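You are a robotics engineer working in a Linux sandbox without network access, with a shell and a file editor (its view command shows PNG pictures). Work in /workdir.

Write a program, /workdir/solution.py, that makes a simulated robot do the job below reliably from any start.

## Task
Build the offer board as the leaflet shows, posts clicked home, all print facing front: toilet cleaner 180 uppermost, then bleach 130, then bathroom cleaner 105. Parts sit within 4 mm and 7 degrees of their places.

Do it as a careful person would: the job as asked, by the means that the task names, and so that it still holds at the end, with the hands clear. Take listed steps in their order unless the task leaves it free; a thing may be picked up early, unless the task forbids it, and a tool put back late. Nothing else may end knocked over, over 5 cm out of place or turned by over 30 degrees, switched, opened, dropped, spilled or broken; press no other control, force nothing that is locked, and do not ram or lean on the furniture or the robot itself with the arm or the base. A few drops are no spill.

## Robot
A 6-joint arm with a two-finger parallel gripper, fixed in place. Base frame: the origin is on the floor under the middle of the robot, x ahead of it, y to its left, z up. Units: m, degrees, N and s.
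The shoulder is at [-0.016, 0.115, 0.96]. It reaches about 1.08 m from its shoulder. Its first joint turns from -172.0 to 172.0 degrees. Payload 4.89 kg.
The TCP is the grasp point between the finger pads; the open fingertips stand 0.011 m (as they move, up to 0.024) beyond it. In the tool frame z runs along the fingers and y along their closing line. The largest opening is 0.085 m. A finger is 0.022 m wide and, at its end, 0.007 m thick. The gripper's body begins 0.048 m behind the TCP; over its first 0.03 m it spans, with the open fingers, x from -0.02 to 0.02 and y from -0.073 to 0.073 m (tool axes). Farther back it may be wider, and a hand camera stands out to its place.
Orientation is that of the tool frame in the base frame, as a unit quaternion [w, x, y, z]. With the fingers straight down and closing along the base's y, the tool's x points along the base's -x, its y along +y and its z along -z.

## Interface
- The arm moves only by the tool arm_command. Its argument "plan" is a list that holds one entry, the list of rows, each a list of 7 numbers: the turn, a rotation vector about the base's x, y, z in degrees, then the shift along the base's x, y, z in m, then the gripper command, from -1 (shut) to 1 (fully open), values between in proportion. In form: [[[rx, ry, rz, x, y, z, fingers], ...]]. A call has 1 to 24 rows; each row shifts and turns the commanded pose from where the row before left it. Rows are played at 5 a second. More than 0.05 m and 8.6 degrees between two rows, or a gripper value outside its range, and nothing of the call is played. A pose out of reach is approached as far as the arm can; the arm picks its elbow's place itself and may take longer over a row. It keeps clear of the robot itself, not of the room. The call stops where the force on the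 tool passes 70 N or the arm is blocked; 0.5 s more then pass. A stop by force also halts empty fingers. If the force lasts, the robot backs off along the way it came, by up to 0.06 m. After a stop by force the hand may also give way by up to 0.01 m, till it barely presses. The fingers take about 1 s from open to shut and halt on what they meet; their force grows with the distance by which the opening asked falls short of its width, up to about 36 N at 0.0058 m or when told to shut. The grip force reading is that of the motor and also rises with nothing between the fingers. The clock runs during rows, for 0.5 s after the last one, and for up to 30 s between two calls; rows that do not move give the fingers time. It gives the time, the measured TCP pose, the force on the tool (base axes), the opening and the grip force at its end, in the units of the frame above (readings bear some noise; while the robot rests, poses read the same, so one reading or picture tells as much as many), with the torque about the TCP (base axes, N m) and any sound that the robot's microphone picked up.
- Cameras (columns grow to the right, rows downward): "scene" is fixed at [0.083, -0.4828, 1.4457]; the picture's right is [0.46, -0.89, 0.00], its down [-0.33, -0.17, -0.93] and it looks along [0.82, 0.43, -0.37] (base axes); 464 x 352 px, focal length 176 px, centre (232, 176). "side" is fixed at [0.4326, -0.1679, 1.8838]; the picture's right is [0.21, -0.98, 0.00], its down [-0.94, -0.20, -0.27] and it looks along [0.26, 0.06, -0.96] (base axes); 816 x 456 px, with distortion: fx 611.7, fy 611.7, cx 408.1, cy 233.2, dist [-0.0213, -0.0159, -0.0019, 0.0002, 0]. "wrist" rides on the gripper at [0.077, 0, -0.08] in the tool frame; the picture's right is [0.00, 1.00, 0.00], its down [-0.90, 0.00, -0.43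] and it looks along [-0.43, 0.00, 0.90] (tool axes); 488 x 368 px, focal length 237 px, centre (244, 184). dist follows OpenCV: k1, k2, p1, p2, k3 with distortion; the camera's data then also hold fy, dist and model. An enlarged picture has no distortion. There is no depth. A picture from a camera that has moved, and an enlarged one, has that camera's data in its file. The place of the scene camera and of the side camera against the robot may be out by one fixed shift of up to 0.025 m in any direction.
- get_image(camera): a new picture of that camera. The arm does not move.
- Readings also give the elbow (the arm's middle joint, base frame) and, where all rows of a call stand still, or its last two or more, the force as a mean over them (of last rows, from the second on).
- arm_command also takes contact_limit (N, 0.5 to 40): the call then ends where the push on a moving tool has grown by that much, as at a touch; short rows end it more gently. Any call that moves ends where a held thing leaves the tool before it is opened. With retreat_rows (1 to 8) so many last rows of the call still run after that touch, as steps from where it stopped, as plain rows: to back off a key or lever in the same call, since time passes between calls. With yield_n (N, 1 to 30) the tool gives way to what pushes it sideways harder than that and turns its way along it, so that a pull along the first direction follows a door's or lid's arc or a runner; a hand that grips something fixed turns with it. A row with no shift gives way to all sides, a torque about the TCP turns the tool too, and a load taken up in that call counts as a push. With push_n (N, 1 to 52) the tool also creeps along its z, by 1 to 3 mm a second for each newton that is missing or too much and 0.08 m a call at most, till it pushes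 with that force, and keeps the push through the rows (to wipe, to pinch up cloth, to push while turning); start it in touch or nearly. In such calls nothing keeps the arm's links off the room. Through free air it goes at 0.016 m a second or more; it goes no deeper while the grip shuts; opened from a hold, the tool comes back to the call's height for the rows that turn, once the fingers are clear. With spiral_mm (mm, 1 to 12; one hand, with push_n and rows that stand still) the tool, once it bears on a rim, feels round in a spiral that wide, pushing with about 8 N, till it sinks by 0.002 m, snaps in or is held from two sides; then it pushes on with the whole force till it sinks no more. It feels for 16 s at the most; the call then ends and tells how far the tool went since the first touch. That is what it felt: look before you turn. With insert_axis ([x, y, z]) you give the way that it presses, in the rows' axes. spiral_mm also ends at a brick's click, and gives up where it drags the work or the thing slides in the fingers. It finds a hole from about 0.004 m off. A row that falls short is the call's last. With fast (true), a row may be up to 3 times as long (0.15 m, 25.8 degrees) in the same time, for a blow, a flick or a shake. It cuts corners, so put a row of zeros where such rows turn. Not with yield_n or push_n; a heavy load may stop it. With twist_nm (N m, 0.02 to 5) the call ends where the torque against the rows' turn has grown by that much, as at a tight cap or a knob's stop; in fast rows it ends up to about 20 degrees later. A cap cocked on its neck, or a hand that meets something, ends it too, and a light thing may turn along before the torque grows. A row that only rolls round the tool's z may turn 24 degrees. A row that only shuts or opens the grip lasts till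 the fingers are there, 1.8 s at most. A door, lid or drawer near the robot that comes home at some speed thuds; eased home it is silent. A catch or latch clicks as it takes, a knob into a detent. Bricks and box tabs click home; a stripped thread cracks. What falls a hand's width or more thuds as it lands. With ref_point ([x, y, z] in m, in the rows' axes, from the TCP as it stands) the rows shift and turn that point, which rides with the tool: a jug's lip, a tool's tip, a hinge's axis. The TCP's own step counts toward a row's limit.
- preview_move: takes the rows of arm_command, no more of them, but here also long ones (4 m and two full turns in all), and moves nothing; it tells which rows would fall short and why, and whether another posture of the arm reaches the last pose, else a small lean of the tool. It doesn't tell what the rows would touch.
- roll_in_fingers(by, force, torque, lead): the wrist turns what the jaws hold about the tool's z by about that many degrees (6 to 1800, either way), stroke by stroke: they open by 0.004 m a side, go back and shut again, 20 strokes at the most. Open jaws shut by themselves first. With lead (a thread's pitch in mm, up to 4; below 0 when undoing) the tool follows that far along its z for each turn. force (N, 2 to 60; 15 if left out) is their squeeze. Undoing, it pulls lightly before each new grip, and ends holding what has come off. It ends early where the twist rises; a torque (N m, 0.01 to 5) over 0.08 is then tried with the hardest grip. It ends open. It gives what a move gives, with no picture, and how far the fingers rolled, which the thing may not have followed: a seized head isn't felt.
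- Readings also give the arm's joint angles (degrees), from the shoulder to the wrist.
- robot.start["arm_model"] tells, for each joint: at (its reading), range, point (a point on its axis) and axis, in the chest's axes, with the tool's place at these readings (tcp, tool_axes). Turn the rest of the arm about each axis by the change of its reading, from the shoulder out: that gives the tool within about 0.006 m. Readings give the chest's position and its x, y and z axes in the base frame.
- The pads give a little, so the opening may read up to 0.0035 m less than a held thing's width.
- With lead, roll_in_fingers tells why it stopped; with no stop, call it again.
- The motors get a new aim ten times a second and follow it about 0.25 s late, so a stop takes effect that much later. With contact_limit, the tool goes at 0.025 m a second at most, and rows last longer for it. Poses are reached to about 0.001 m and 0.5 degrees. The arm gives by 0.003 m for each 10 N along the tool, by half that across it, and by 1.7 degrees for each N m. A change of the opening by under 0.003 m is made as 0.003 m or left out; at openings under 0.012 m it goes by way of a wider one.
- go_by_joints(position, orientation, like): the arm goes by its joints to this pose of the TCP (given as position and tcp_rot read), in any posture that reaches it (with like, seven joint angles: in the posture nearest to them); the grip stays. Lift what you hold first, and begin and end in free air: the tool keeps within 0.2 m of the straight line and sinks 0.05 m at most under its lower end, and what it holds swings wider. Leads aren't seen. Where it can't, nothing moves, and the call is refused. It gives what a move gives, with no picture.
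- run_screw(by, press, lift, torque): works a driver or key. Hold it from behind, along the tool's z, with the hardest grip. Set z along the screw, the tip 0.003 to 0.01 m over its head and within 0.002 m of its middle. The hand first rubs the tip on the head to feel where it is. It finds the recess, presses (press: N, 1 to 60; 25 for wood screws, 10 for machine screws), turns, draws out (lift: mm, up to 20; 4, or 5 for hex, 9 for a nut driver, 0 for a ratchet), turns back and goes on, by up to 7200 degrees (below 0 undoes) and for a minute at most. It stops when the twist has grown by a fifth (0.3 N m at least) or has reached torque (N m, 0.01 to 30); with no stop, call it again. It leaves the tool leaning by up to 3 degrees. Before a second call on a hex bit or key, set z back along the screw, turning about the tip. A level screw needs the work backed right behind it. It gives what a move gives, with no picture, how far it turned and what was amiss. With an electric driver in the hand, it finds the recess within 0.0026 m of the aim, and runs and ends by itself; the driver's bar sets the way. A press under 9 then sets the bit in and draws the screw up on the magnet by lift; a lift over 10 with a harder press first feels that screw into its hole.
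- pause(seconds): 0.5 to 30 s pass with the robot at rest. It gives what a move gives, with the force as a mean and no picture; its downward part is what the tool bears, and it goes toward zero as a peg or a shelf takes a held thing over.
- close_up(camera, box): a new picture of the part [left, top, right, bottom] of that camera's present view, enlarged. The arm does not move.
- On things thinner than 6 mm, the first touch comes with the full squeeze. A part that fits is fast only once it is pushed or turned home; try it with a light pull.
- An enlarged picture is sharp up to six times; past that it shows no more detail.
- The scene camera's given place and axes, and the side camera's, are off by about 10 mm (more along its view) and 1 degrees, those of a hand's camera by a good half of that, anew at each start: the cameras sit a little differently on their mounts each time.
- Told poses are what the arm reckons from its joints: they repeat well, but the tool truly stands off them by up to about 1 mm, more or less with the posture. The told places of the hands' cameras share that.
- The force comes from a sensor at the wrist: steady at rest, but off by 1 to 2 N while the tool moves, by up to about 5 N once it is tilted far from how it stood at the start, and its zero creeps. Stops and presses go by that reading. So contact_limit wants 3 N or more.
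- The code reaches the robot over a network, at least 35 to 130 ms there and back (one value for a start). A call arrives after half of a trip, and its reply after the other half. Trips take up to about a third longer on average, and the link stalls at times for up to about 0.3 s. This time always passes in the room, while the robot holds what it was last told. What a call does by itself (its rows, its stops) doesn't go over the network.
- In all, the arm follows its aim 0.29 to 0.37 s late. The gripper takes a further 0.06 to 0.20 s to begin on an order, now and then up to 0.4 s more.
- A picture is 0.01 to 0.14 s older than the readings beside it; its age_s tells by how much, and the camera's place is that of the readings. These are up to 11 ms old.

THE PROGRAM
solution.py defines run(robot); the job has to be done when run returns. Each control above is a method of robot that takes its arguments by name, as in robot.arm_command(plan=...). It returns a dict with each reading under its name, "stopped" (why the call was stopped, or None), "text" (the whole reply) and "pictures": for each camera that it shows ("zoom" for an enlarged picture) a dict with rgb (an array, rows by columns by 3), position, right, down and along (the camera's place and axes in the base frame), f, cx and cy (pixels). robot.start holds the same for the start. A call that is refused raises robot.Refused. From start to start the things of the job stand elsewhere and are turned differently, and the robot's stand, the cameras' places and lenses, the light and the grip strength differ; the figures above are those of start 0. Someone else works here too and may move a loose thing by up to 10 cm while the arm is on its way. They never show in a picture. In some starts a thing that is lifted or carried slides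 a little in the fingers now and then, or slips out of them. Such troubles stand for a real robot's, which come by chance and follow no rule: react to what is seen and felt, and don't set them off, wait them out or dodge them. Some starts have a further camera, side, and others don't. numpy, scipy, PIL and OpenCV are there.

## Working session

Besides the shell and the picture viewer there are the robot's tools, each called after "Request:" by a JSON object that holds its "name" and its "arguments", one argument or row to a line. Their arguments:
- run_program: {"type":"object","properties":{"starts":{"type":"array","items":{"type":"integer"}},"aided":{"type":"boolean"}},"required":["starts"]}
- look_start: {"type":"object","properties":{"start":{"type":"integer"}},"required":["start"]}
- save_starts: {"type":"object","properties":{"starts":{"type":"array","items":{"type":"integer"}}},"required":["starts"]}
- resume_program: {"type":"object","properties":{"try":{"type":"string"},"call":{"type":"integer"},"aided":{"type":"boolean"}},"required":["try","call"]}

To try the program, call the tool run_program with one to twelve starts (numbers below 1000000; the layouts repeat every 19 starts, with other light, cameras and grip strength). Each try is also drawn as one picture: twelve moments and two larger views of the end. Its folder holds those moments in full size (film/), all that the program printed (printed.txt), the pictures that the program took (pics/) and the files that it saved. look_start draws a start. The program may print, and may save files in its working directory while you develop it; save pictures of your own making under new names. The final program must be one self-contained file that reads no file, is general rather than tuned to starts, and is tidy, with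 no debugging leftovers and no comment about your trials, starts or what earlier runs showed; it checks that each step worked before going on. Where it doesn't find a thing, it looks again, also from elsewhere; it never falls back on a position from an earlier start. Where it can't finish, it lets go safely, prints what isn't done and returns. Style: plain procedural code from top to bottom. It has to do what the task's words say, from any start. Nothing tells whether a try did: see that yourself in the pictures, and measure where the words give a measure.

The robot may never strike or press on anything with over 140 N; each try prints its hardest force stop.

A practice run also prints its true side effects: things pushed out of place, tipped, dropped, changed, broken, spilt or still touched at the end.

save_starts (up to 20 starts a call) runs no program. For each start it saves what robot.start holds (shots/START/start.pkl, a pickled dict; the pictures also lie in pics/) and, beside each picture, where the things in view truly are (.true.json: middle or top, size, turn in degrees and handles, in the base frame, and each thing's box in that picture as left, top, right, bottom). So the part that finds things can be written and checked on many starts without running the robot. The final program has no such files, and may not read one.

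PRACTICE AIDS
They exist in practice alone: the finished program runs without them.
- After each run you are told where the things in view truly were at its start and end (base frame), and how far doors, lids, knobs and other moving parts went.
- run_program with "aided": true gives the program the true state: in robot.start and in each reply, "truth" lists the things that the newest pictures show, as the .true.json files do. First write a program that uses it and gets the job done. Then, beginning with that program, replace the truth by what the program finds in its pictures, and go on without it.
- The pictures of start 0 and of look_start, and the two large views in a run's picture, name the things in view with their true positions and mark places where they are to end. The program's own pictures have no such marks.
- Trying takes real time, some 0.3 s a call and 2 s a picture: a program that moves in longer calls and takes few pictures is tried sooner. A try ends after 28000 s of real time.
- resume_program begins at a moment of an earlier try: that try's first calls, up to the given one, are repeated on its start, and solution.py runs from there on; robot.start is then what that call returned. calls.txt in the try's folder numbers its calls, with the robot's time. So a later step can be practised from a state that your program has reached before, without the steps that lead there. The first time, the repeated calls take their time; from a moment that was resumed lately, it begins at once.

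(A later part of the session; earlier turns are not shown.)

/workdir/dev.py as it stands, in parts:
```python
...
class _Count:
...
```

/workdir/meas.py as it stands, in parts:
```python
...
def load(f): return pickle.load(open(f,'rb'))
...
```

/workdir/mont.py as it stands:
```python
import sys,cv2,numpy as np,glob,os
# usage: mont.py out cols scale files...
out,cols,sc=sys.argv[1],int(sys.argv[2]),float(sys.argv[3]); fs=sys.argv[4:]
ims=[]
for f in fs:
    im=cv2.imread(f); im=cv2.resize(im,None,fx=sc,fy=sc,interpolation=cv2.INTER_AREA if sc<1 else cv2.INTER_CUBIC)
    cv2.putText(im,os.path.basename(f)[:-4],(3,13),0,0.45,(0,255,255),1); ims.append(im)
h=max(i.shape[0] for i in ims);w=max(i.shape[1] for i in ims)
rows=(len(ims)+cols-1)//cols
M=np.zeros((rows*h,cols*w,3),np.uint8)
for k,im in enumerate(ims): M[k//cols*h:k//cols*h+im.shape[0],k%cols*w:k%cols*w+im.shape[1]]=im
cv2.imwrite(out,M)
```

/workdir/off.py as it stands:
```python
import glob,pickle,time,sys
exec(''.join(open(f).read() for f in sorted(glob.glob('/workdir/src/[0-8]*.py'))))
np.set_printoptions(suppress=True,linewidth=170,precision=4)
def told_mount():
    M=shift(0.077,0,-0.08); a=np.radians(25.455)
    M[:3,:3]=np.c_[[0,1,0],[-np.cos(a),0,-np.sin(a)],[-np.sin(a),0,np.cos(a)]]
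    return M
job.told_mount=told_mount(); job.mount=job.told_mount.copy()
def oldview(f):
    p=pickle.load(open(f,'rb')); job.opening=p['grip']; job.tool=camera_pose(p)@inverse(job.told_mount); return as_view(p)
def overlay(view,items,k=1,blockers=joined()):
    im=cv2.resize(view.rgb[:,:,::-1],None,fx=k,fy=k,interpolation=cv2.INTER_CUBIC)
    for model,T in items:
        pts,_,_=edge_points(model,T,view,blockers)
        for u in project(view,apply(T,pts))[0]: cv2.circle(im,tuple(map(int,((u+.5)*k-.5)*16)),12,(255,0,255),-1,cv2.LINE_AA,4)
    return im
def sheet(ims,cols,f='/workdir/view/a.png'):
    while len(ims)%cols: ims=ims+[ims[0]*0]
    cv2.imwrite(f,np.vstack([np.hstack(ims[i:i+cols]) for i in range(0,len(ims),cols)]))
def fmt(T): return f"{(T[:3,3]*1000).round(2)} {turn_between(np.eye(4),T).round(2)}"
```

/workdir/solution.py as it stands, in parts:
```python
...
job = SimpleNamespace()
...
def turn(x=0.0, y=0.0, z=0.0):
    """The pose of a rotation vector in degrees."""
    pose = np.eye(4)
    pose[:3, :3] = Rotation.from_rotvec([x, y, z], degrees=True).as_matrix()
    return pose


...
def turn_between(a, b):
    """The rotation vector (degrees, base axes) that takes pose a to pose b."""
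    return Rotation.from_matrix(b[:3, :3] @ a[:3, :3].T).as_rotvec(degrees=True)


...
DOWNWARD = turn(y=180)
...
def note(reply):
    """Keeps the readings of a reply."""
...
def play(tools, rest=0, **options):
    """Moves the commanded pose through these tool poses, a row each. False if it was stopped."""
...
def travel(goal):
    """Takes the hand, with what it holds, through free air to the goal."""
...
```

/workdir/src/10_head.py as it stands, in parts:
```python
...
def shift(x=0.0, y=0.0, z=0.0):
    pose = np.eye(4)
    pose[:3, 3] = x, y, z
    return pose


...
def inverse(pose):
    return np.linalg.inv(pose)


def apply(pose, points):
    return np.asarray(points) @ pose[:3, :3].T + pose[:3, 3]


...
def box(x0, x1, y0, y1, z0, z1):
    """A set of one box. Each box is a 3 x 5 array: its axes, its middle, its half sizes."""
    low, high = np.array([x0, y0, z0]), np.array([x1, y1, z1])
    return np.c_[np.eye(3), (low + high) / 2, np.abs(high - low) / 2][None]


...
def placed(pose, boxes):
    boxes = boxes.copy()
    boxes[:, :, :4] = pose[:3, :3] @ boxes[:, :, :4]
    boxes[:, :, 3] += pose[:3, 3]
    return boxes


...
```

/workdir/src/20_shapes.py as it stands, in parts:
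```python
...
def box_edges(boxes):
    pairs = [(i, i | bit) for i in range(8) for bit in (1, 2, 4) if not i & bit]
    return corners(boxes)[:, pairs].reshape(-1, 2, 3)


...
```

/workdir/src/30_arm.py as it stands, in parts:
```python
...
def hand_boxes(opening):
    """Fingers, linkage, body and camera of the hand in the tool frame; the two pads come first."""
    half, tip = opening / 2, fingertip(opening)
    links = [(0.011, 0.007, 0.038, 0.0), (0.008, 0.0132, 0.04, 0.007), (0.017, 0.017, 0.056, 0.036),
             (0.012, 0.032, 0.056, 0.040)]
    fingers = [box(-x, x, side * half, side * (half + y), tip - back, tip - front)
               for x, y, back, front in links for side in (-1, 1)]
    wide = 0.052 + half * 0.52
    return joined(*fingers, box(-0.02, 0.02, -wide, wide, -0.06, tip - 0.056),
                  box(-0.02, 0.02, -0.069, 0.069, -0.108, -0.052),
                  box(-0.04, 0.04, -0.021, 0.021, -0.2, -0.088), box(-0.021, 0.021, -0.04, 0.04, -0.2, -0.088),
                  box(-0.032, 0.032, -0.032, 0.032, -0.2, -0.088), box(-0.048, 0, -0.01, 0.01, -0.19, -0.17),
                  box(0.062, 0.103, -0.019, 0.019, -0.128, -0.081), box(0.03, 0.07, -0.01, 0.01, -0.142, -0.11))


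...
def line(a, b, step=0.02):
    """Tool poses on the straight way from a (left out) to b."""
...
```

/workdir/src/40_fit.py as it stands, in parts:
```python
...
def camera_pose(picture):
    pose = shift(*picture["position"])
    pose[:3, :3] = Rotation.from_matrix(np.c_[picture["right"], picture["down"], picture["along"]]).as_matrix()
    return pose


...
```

```bash
cd /workdir; grep -v "^\[.*\] lift\|truth ('figure.*0.771" runs/013_start0/printed.txt | sed 's/stopped in row \([0-9]*\): the force on the tool changed.*/STOP\1/' | head -125 | cut -c1-170; ls runs/013_start0/*.jpg | tr '\n' ' '
```

```text
[21] base [ 761.9 -102.4  770.7][ 0.   0.1 -0.1] [4.4 7.3 0.7][-0.3 -0.4  0.2] 0.656 0.196
[21] ===== post0
[24] before grip 0.643 [ 0.5 -0.2  0.1][-0.  -0.   0.1]
[26] at grip [-0.9 -0.7 -0.6][0.2 0.2 0.1]
[28] gripped 0.0241 36.6 [-0.5 -0.2  0.2]
[33] in hand 0.715 [-0.9  1.4 -0.1][ 0.4 -0.   0. ]
[34] settle [-2.1  0.6 -0.1] [ 0.1  0.2 -0.1]
[35] settle [ 0.3 -0.5  0.1] [-0.2 -0.2 -0.1]
[36] settle [-0.8  0.8 -0.3] [0.1 0.2 0.4]
[37] settle [ 1.6 -0.3  0.3] [ 0.  -0.4  0. ]
[39] down [-1.3  0.2  5.4][-0.   0.4 -0. ] [0.4 0.  2.2] STOP7
[40] press [-1.3  0.2  5.3][-0.   0.4 -0. ] [0.3 0.3 5.1] 
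[41] press [-1.   0.2  5.3][-0.   0.4 -0. ] [0.4 0.3 9.6] 
[42] press [-0.1  0.4  5.2][ 0.1  0.2 -0. ] [ 0.2  0.2 13.5] 
[43] press [-0.4  0.7  5.1][ 0.1  0.2 -0. ] [-0.1  0.2 16.6] 
[44] press [0.1 0.6 5.1][ 0.1  0.2 -0. ] [-0.4  0.2 19.4] 
[45] press [-0.1  0.3  4.4][ 0.1  0.2 -0. ] [-0.8  0.5 22.3] heard: snap
[46] relaxed [-0.1  0.5  4.4][ 0.1  0.2 -0. ] [ 0.1 -0.7  2.4]
[47] in hand 0.689 [-0.2 -0.8  0. ][-0.3  0.   0. ]
[49] released 0.0293 [ 0.  -0.   1.4] [-0.7 -0.4  4.4][-0.2  0.3  0.1]
[50] away 
[51] left 0.76 [-0.4  0.1  4. ][-0.   0.1  0.1]
   truth ('red star', (0.612, -0.102, 0.788), -90.0, 0) [0.06, 0.004, 0.074] [0.751, 0.825]
[53] ===== post1
[56] before grip 0.667 [-0.2 -0.3  0.1][-0.1  0.1 -0.6]
[58] at grip [-1.  -0.6  0.7][-0.1 -0.2 -0.2]
[60] gripped 0.0241 35.2 [ 0.1 -0.2  0.2]
[65] in hand 0.79 [-1.2 -0.1 -2.1][-0.   0.2 -0.1]
[66] settle [0.  1.3 0.2] [ 0.1 -0.3  0.2]
[67] settle [-1.2 -0.6  0. ] [-0.2  0.1 -0.3]
[68] settle [-1.1  0.2  0.4] [0.1 0.3 0.1]
[69] settle [ 0.1 -0.1 -0.7] [ 0.  -0.   0.1]
[71] down [0.  0.3 5.5][-0.   0.  -0.1] [0.  0.3 1.4] STOP7
[72] press [-0.1  0.3  5.4][-0.   0.  -0.1] [-0.5  0.5  5.3] 
[73] press [0.5 0.2 5.3][-0.  -0.1 -0.1] [-0.4  0.4  9.1] 
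[74] press [ 0.6 -0.2  5.3][-0.  -0.1 -0.1] [-0.4  0.4 12.3] 
[75] press [ 1.1 -0.5  5.1][-0.  -0.2 -0.1] [-0.5  0.4 16.2] 
[76] press [ 1.4 -1.1  5. ][-0.1 -0.3 -0.1] [-0.4  0.5 18.5] 
[77] press [ 2.1 -1.1  4.9][-0.2 -0.5 -0.1] [-0.9  0.4 22.2] 
[78] press [ 2.  -1.5  4.8][-0.1 -0.5 -0.1] [-0.8  1.2 26. ] 
[79] press [ 2.1 -1.2  1.4][-0.2 -0.5 -0.1] [-0.3  1.5 24.8] heard: snap
[80] relaxed [ 1.6 -0.8  1.4][-0.1 -0.3 -0.1] [2.5 1.4 2.4]
[81] in hand 0.755 [-2.9  0.7  3. ][ 0.2  0.8 -0.1]
[83] released 0.0293 [0.2 0.  0.8] [-3.9  0.3  3.8][ 0.2  1.  -0.2]
[84] away 
[85] left 0.763 [-1.3 -0.2  3.5][-0.   0.5  0. ]
[87] ===== orange
[91] before grip 0.566 [ 0.  -0.9 -0.1][ 0.  -0.1 -0. ]
[93] at grip [ 0.4 -1.5  0.3][0.  0.1 0.3]
[95] gripped 0.004 32.9 [-0.2 -0.   0.1]
[100] in hand 0.569 [ 0.1  1.2 -1.2][ 1.1 -0.1  0.1]
[101] settle [-1.9  0.1  0.3] [-0.   0.2  0.2]
[102] settle [0.3 0.3 0.3] [ 0.2 -0.2  0. ]
[103] settle [ 0.3  0.1 -0.2] [ 0.2 -0.2  0. ]
[107] down [-0.1 -0.5  2.5][-0.   0.   0.3] [ 0.3 -0.1 -0.8] STOP4
[108] press [ 0.4 -0.2  1.6][ 0.5 -0.2  0.3] [-0.1 -1.   2.5] 
[109] press [ 0.3 -0.5  0.7][ 0.6 -0.2  0.3] [-0.3 -1.2  5.2] 
[110] press [ 0.2 -0.5  0.8][ 0.5 -0.2  0.3] [-0.2 -2.3  8.6] 
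[111] press [ 0.3 -0.5  0.8][ 0.4 -0.2  0.3] [-1.1 -2.  12.5] 
[112] relaxed [-0.   0.4  1. ][ 0.3 -0.   0.2] [ 0.7 -0.1  1.2]
[113] in hand 0.504 [ 0.   0.5 -0.3][ 0.9 -0.1  0.1]
[115] released 0.01 [0.6 0.1 0.3] [0.  0.9 0.7][ 1.2 -0.1  0.3]
[116] away 
[117] left 0.613 [-0.   0.5 -0.1][ 1.3 -0.2  0.2]
   truth ('orange offer panel', (0.749, -0.101, 0.796), -90.0, 0) [0.215, 0.03, 0.05] [0.771, 0.821]
[119] ===== tile0
[124] before grip 0.714 [ 0.1 -0.  -0.1][-0.  -0.1 -0.2]
[126] at grip [-0.6  1.3 -0.3][ 0.1  0.  -0.1]
[128] gripped 0.0048 32.9 [-2.3 -1.4  0.7]
[134] in hand 0.599 [0.4 1.  0.7][-0.5  0.2  0.5]
[135] settle [-0.9  1.  -1.3] [-0.  -0.2  0. ]
[136] settle [-0.2 -0.5  0.1] [-0.  -0.2  0. ]
[137] settle [ 0.3 -0.1 -0.2] [-0.2  0.3 -0.1]
[139] down [0.1 0.1 4.3][ 0.2 -0.3  0.1] [ 0.9 -0.2  0.6] STOP4
[140] press [0.2 0.1 4.3][ 0.2 -0.3  0.1] [-0.4  0.3  4.5] 
[141] press [0.2 0.  4.3][ 0.2 -0.3  0.1] [-1.3  0.9  8.9] 
[142] press [ 0.6 -0.1  4.2][ 0.1 -0.3  0.1] [-2.3  1.4 13. ] 
[143] relaxed [ 0.  -0.3  4.4][ 0.2 -0.3  0.1] [0.9 0.1 1. ]
[144] in hand 0.636 [-0.   1.5 -0.5][ 1.4 -0.  -0.5]
[146] released 0.01 [ 0.2 -0.2  0.3] [-0.   1.2  3.9][ 1.7 -0.4 -0.5]
[147] away 
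[148] left 0.771 [0.3 0.9 3.5][ 1.8 -0.1 -0.4]
   truth ('orange offer panel', (0.748, -0.103, 0.796), -90.0, 0) [0.215, 0.03, 0.05] [0.771, 0.821]
   truth ('figure one tile', (0.74, -0.105, 0.794), -90.0, 0) [0.026, 0.005, 0.04] [0.774, 0.814]
[150] ===== tile1
[154] before grip 0.662 [ 0.1  0.9 -0.3][ 0.1 -0.1 -0.3]
[156] at grip [-1.1  1.2 -0.4][0.3 0.1 0.2]
[158] gripped 0.0048 32.6 [-2.   0.2 -0.3]
[164] in hand 0.491 [-0.1  0.4 -0.1][-1.   0.5 -0.6]
[165] settle [-0.9  1.1 -0.1] [ 0.2 -0.3  0. ]
[166] settle [-0.3  0.  -0.5] [-0.1  0.3  0. ]
[168] down [ 0.3 -0.4  3.3][ 0.1 -0.3 -0. ] [-0.3  0.5  0.6] STOP4
[169] press [ 0.2 -0.5  3.3][-0.  -0.2 -0. ] [-1.3  1.2  4.5] 
[170] press [ 0.5 -0.6  3.2][-0.1 -0.3 -0.2] [-2.1  1.6  8.4] 
[171] press [ 0.7 -0.6  3.2][-0.1 -0.3 -0.2] [-3.   2.2 12.6] 
[172] relaxed [ 0.4 -0.3  3.3][-0.  -0.2 -0. ] [-0.8  0.2  0.7]
[173] in hand 0.566 [0.3 1.5 0. ][ 1.1 -0.4  0.4]
[175] released 0.01 [-0.1 -0.1 -0.3] [0.8 1.2 3.3][ 1.1 -0.6  0.3]
[176] away 
[177] left 0.623 [-0.5  1.3  2.9][ 1.1 -0.1  0. ]
   truth ('orange offer panel', (0.75, -0.103, 0.796), -90.0, 0) [0.215, 0.03, 0.05] [0.771, 0.821]
   truth ('figure one tile', (0.743, -0.105, 0.794), -90.0, 3) [0.026, 0.005, 0.04] [0.774, 0.814]
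   truth ('figure zero tile', (0.741, -0.138, 0.794), -90.0, 3) [0.026, 0.005, 0.04] [0.774, 0.814]
[179] ===== tile2
[183] before grip 0.659 [ 0.3  1.3 -0.2][ 0.1 -0.1 -0.1]
[185] at grip [-1.5  1.3 -0.8][0.3 0.  0. ]
[187] gripped 0.0048 33 [-3.   0.7 -0.9]
[194] in hand 0.565 [ 0.4  1.7 -1.4][ 0.5 -0.1 -0.2]
the hand was stopped t: 339.4
position: [0.7478, -0.1763, 0.8796]
tcp_rot: [0.102, 0.708, 0.696, -0.066]
force: [-3.4, 1.6, 5.5]
wrist_torque: [-0.44, -0.38, -0.08]
grip_width: 0.0048
gripper_force: 32.8
joint angles: [-21.2, 34.7, 0.0, 87.4, 129.8, 101.7, 68.9]
elbow: [0.288, -0.0809, 1.3089]
joints allow a turn about the tool's z of: [100.0, -240.0]
chest position: [0.0, -0.0002, 0.9599]
chest axes: [[1.0, -0.0001, 0.0002], [0.0001, 1.0, 0.0], [-0.0002, 0.0, 1.0]]
stops so far: 2, the hardest at 96 N
stopped in row 6: the force on the tool passed its limit at 82 N (the readings are from after the stop); the commanded pose is now the measured one
runs/013_start0/fit024_001.jpg runs/013_start0/fit033_002.jpg runs/013_start0/fit047_003.jpg runs/013_start0/fit051_004.jpg runs/013_start0/fit056_005.jpg runs/013_start0/fit065_006.jpg runs/013_start0/fit081_007.jpg runs/013_start0/fit085_008.jpg runs/013_start0/fit091_009.jpg runs/013_start0/fit100_010.jpg runs/013_start0/fit113_011.jpg runs/013_start0/fit117_012.jpg runs/013_start0/fit124_013.jpg runs/013_start0/fit134_014.jpg runs/013_start0/fit144_015.jpg runs/013_start0/fit148_016.jpg runs/013_start0/fit154_017.jpg runs/013_start0/fit164_018.jpg runs/013_start0/fit173_019.jpg runs/013_start0/fit177_020.jpg runs/013_start0/fit183_021.jpg runs/013_start0/fit194_022.jpg 
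```

View /workdir/runs/013_start0/film.png

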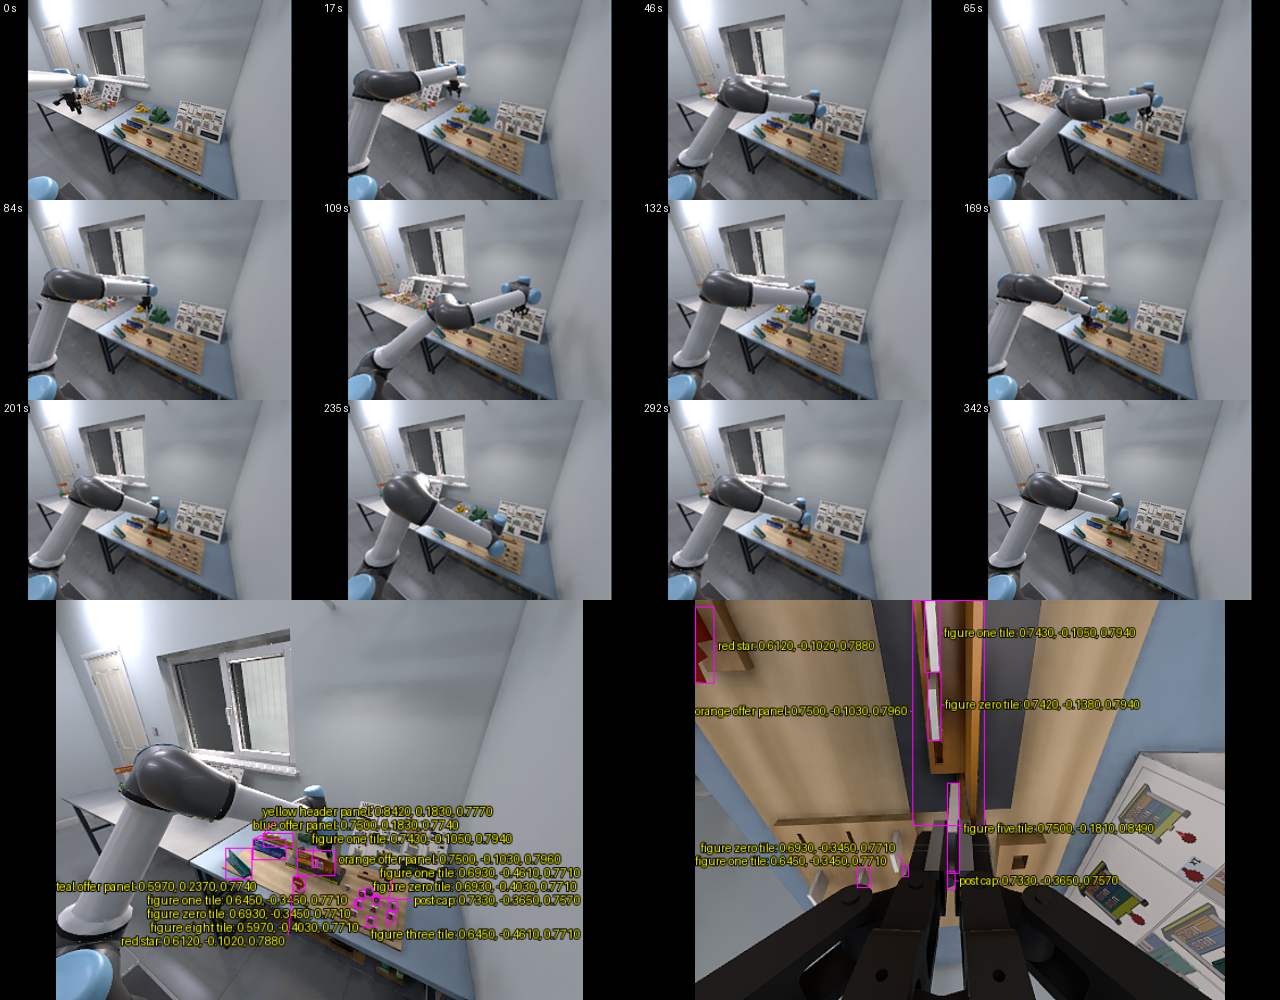

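```bash
cd /workdir; sed -n '188,200p' runs/013_start0/calls.txt; ls runs/007_start0/*.pkl; cat > /tmp/s.py <<'E'
exec(open('/workdir/off.py').read())
ims=[]
for n in ('a-0.7','b','c'):
    p=pickle.load(open(f'runs/007_start0/{n}.pkl','rb')); im=p['rgb'][:,:,::-1].copy()
    w,x,y,z=p['quat']; T=shift(*p['tcp']); T[:3,:3]=Rotation.from_quat([x,y,z,w]).as_matrix()
    C=camera_pose(p)
    def pr(P):
        l=apply(inverse(C),P); return np.array([p['cx'],p['cy']])+p['f']*l[...,:2]/l[...,2:]
    off=np.zeros(2)
    im=np.clip((im/255.)**0.6*255,0,255).astype(np.uint8)
    for e in box_edges(placed(T,hand_boxes(p['grip'])[8:])):
        a,b=pr(e); cv2.line(im,tuple(map(int,a)),tuple(map(int,b)),(255,0,255),1)
    ims.append(im); ims.append(np.clip((p['rgb'][:,:,::-1]/255.)**0.6*255,0,255).astype(np.uint8)); print(im.shape,fmt(T))
sheet(ims,2)
E
python3 /tmp/s.py
```

```text
188 325.0 s arm_command
189 326.4 s arm_command
190 328.5 s arm_command
191 334.1 s arm_command
192 336.6 s arm_command
193 337.6 s arm_command
194 337.7 s close_up
195 339.4 s arm_command
196 339.5 s get_image
197 342.1 s pause
198 342.2 s get_image
runs/007_start0/a-0.7.pkl
runs/007_start0/a-1.pkl
runs/007_start0/a0.pkl
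runs/007_start0/a1.pkl
runs/007_start0/b.pkl
runs/007_start0/c.pkl
runs/007_start0/f-0.6.pkl
runs/007_start0/f-0.6_-1.pkl
runs/007_start0/f-0.6_1.pkl
runs/007_start0/f-1.pkl
runs/007_start0/f-1_-1.pkl
runs/007_start0/f-1_1.pkl
runs/007_start0/f0.pkl
runs/007_start0/f0_-1.pkl
runs/007_start0/f0_1.pkl
runs/007_start0/f1.pkl
runs/007_start0/f1_-1.pkl
runs/007_start0/f1_1.pkl
(453, 816, 3) [ 699.1 -120.6 1199.7] [  0.13 104.86   0.  ]
(453, 816, 3) [ 699.  -120.6 1199.7] [79.86 80.58 61.29]
(453, 816, 3) [ 699.  -120.7 1199.8] [125.66  33.42  96.33]
```

View /workdir/view/a.png

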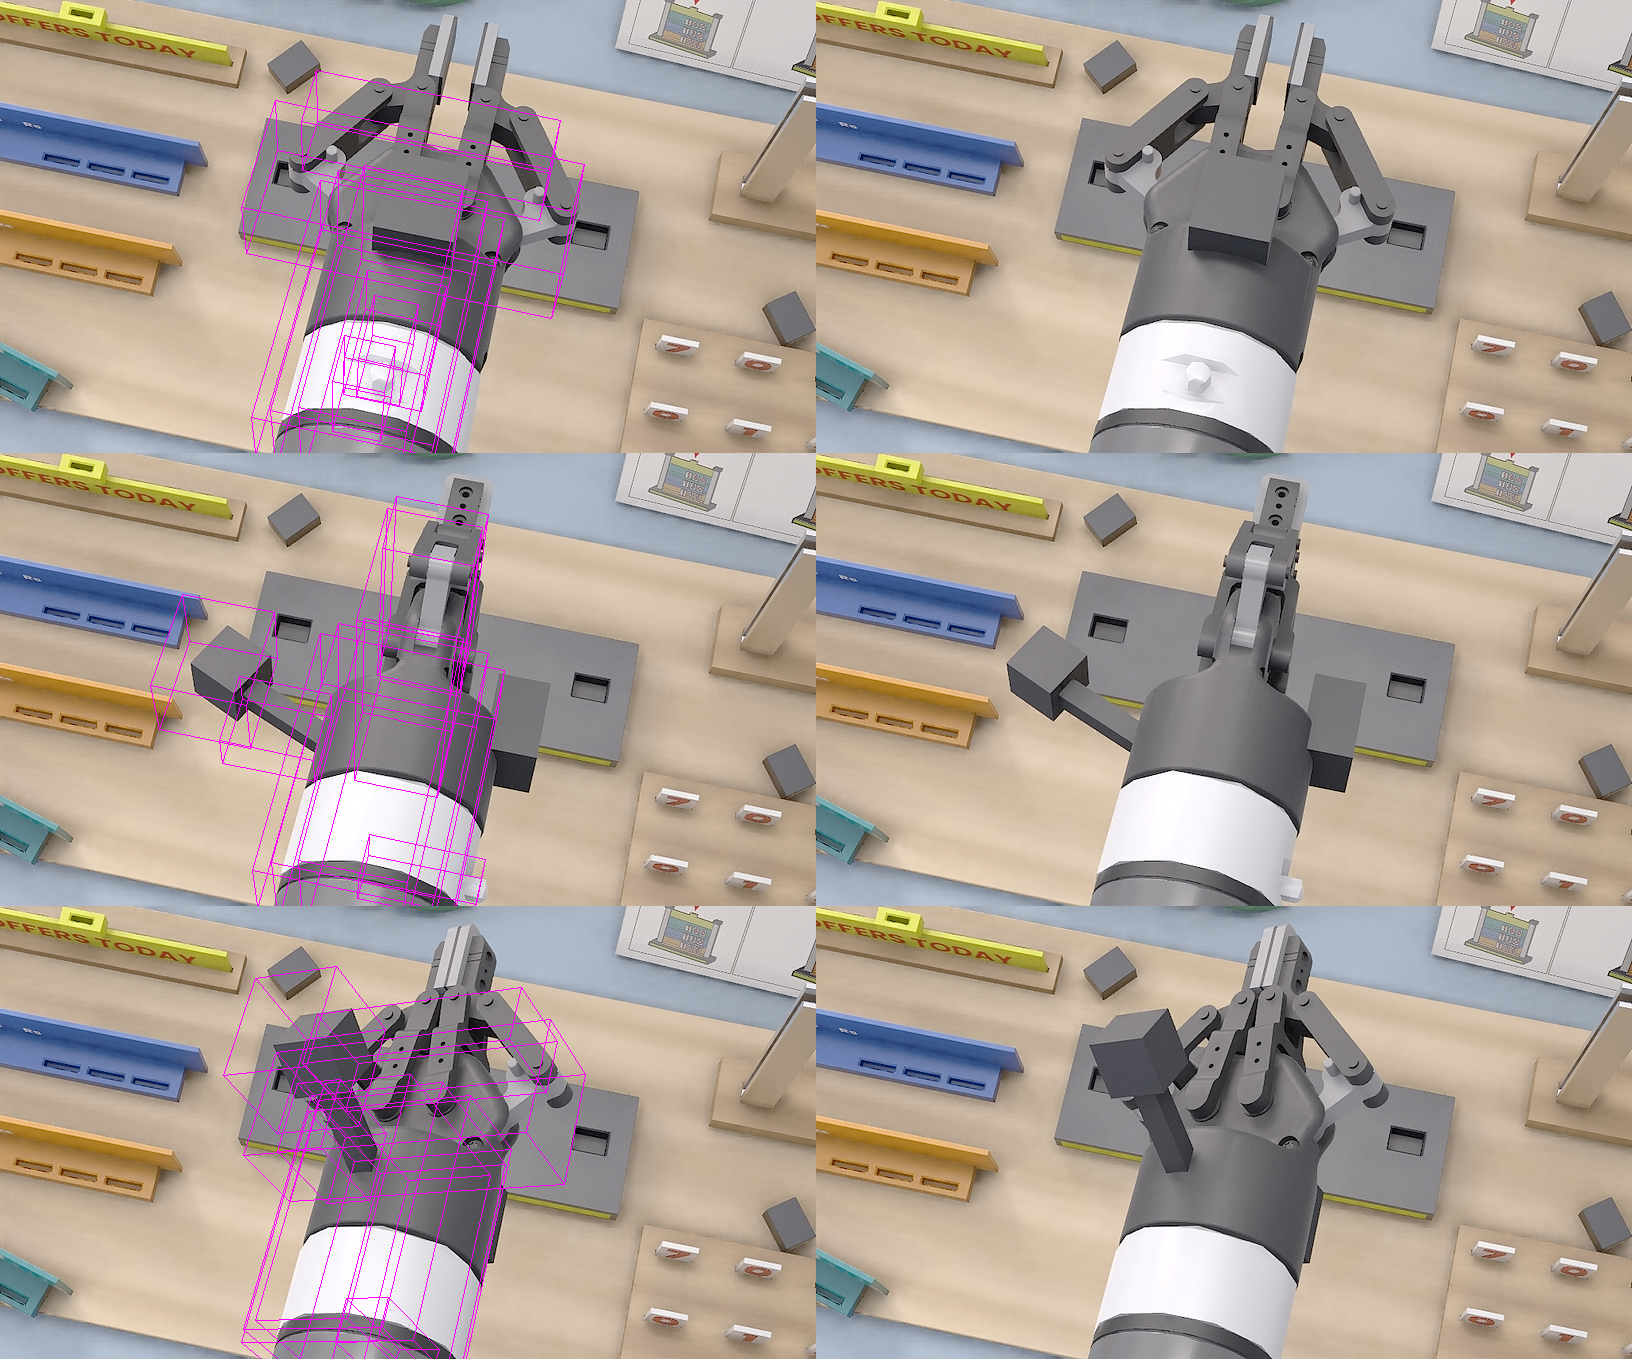

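```bash
cd /workdir; python3 - <<'E'
s=open('src/30_arm.py').read()
s=s.replace("box(-0.048, 0, -0.01, 0.01, -0.19, -0.17),\n","box(-0.048, 0, -0.01, 0.01, -0.19, -0.17),\n                  box(-0.064, -0.03, -0.02, 0.02, -0.135, -0.078),\n")
open('src/30_arm.py','w').write(s)
E
cd runs/013_start0; python3 ../../mont.py ../../view/a.png 3 0.8 fit091* fit100* fit113* fit117* fit124* fit134* fit144* fit148* fit164*
```

```text
(no output)
```

View /workdir/view/a.png

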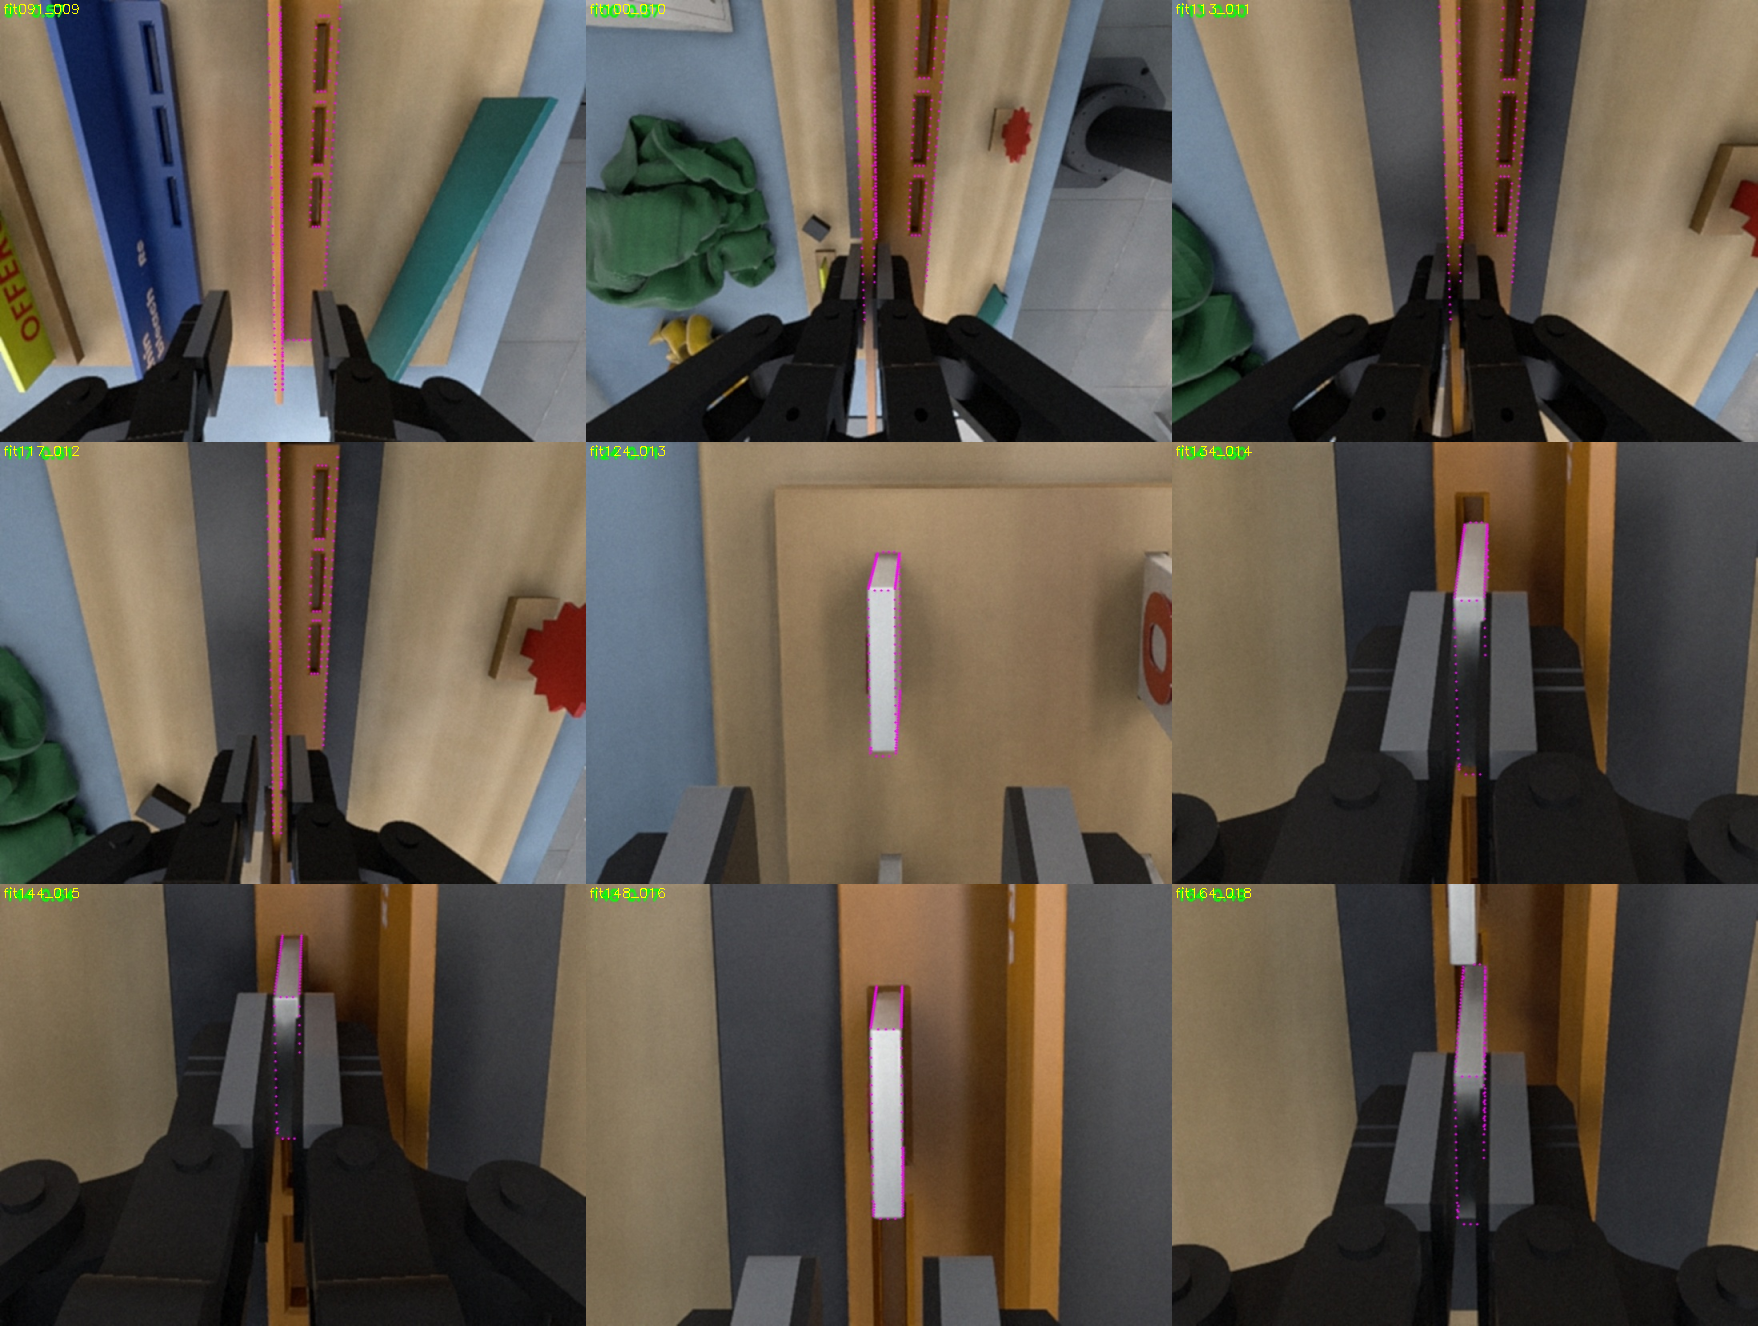

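```bash
cd /workdir; cat > /tmp/m.py <<'E'
def run(robot):
    job.calls=21; job.robot=_Count(robot); note(robot.start); job.aim=job.tool; job.asked_opening=0.03; job.held=None; job.parts=[]
    job.fixtures=box(0.3,1.2,-0.8,0.8,0,0.85)
    T=shift(0.70,-0.05,0.95)@turn(z=90)@DOWNWARD
    travel(T)
    def e(tag,ref=None):
        ref=job.aim if ref is None else ref
        print(tag,((job.tool[:3,3]-ref[:3,3])*1000).round(1),turn_between(ref,job.tool).round(2))
    for k in range(5):
        up=shift(z=0.008)@T; play(line(job.aim,up,0.012)+line(up,T,0.004),rest=2); e('same')
    for k in range(3): play([],rest=2); e('rest')
    for k in range(6): play([shift(0.0004,0,0)@job.aim],rest=1); e('x+.4',T)
    for k in range(6): play([shift(-0.0004,0,0)@job.aim],rest=1); e('x-.4',T)
    for k in range(5): play([shift(0,0.0005,0)@job.aim],rest=1); e('y+.5',T)
    for k in range(5): play([shift(0,-0.0005,0)@job.aim],rest=1); e('y-.5',T)
    for k in range(8): play(line(job.aim,shift(z=-0.002)@job.aim,0.001),rest=1,contact_limit=4); e('down2')
    for k in range(3): play(line(job.aim,shift(z=-0.012)@job.aim,0.004),rest=1,contact_limit=4); e('down12')
E
cat src/*.py dev.py /tmp/m.py > solution.py
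```

```text
(no output)
```

Request:
{"name": "resume_program", "arguments": {
  "try": "013_start0",
  "call": 21
}}

```text
start 0: the program ran to its end; ended at 112 s after 42 calls; force stops 0; side effects: none; picture: runs/014_start0/film.png
truly, at the start (base frame, m): orange offer panel middle [0.672, 0.183, 0.774], turned -90.0 degrees; figure one tile middle [0.645, -0.345, 0.771], turned -90.0 degrees; figure zero tile middle [0.693, -0.403, 0.771], turned -90.0 degrees; figure five tile middle [0.597, -0.461, 0.771], turned -90.0 degrees; blue offer panel middle [0.75, 0.183, 0.774], turned -90.0 degrees; figure one tile middle [0.597, -0.287, 0.771], turned -90.0 degrees; figure three tile middle [0.645, -0.461, 0.771], turned -90.0 degrees; figure zero tile middle [0.693, -0.345, 0.771], turned -90.0 degrees; teal offer panel middle [0.596, 0.237, 0.774], turned -106.0 degrees; figure one tile middle [0.693, -0.461, 0.771], turned -90.0 degrees; figure eight tile middle [0.597, -0.403, 0.771], turned -90.0 degrees; figure zero tile middle [0.645, -0.287, 0.771], turned -90.0 degrees; yellow header panel middle [0.842, 0.183, 0.777], turned -90.0 degrees; post cap middle [0.85, 0.029, 0.757], turned -41.0 degrees; post cap middle [0.733, -0.365, 0.757], turned -144.0 degrees; red star middle [0.612, -0.102, 0.788], turned -90.0 degrees
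truly, at the end (base frame, m): orange offer panel middle [0.672, 0.183, 0.774], turned -90.0 degrees; figure one tile middle [0.645, -0.345, 0.771], turned -90.0 degrees; figure zero tile middle [0.693, -0.403, 0.771], turned -90.0 degrees; figure five tile middle [0.597, -0.461, 0.771], turned -90.0 degrees; blue offer panel middle [0.75, 0.183, 0.774], turned -90.0 degrees; figure one tile middle [0.597, -0.287, 0.771], turned -90.0 degrees; figure three tile middle [0.645, -0.461, 0.771], turned -90.0 degrees; figure zero tile middle [0.693, -0.345, 0.771], turned -90.0 degrees; teal offer panel middle [0.596, 0.237, 0.774], turned -106.0 degrees; figure one tile middle [0.693, -0.461, 0.771], turned -90.0 degrees; figure eight tile middle [0.597, -0.403, 0.771], turned -90.0 degrees; figure zero tile middle [0.645, -0.287, 0.771], turned -90.0 degrees; yellow header panel middle [0.842, 0.183, 0.777], turned -90.0 degrees; post cap middle [0.85, 0.029, 0.757], turned -41.0 degrees; post cap middle [0.733, -0.365, 0.757], turned -144.0 degrees; red star middle [0.612, -0.102, 0.788], turned -90.0 degrees
same [-0.9  0.2 -0.5] [0.4  0.24 0.08]
same [-0.9  0.2 -0.1] [0.4  0.24 0.08]
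same [-0.8  0.2 -0.1] [0.4  0.24 0.08]
same [-0.8  0.2 -0.2] [0.4  0.24 0.08]
same [-0.8  0.2 -0.2] [0.4  0.24 0.08]
rest [-0.8  0.2 -0.1] [0.4  0.24 0.08]
rest [-0.8  0.2 -0.1] [0.4  0.24 0.08]
rest [-0.8  0.2 -0.1] [0.4  0.24 0.08]
x+.4 [-0.8  0.2 -0.1] [0.4  0.24 0.08]
x+.4 [0.2 0.6 0. ] [0.4  0.24 0.08]
x+.4 [0.2 0.5 0. ] [0.4  0.24 0.08]
x+.4 [0.2 0.5 0. ] [0.4  0.24 0.08]
x+.4 [ 1.6  0.2 -0.1] [0.4  0.24 0.08]
x+.4 [ 1.6  0.2 -0.1] [0.4  0.24 0.08]
x-.4 [ 1.6  0.2 -0.1] [0.4  0.24 0.08]
x-.4 [ 1.6  0.2 -0.1] [0.4  0.24 0.08]
x-.4 [ 0.6  0.4 -0.3] [0.4  0.24 0.08]
x-.4 [ 0.6  0.4 -0.3] [0.4  0.24 0.08]
x-.4 [-0.4 -0.1 -0.2] [0.4  0.24 0.08]
x-.4 [-0.4 -0.1 -0.2] [0.4  0.24 0.08]
y+.5 [-0.7  1.1 -0.2] [0.4  0.24 0.08]
y+.5 [-0.7  1.  -0.2] [0.4  0.24 0.08]
y+.5 [-0.4  1.8 -0.3] [0.4  0.24 0.08]
y+.5 [-0.4  1.8 -0.2] [0.4  0.24 0.08]
y+.5 [-0.9  2.5 -0.3] [0.4  0.24 0.08]
y-.5 [-0.9  2.5 -0.4] [0.4  0.24 0.08]
y-.5 [-0.6  1.9 -0.4] [0.4  0.24 0.08]
y-.5 [-0.6  1.9 -0.4] [0.4  0.24 0.08]
y-.5 [-1.   0.8 -0.3] [0.4  0.24 0.08]
y-.5 [-1.   0.8 -0.3] [0.4  0.24 0.08]
down2 [-0.2  0.  -0.4] [0.4  0.24 0.08]
down2 [-0.4 -0.1 -0.4] [0.4  0.24 0.08]
down2 [-0.1  0.  -0.4] [0.4  0.24 0.08]
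down2 [-0.2  0.  -0.6] [0.4  0.24 0.08]
down2 [-0.3  0.  -0.5] [0.4  0.24 0.08]
down2 [-0.3 -0.1 -0.7] [0.4  0.24 0.08]
down2 [-0.4 -0.1 -0.5] [0.4  0.24 0.08]
down2 [-0.5 -0.2 -0.6] [0.4  0.24 0.08]
down12 [-0.5  0.8 -0.3] [0.4  0.24 0.08]
down12 [-0.7  0.8 -0.5] [0.4  0.24 0.08]
down12 [-0.4  0.7  0.2] [0.4  0.24 0.08]
```

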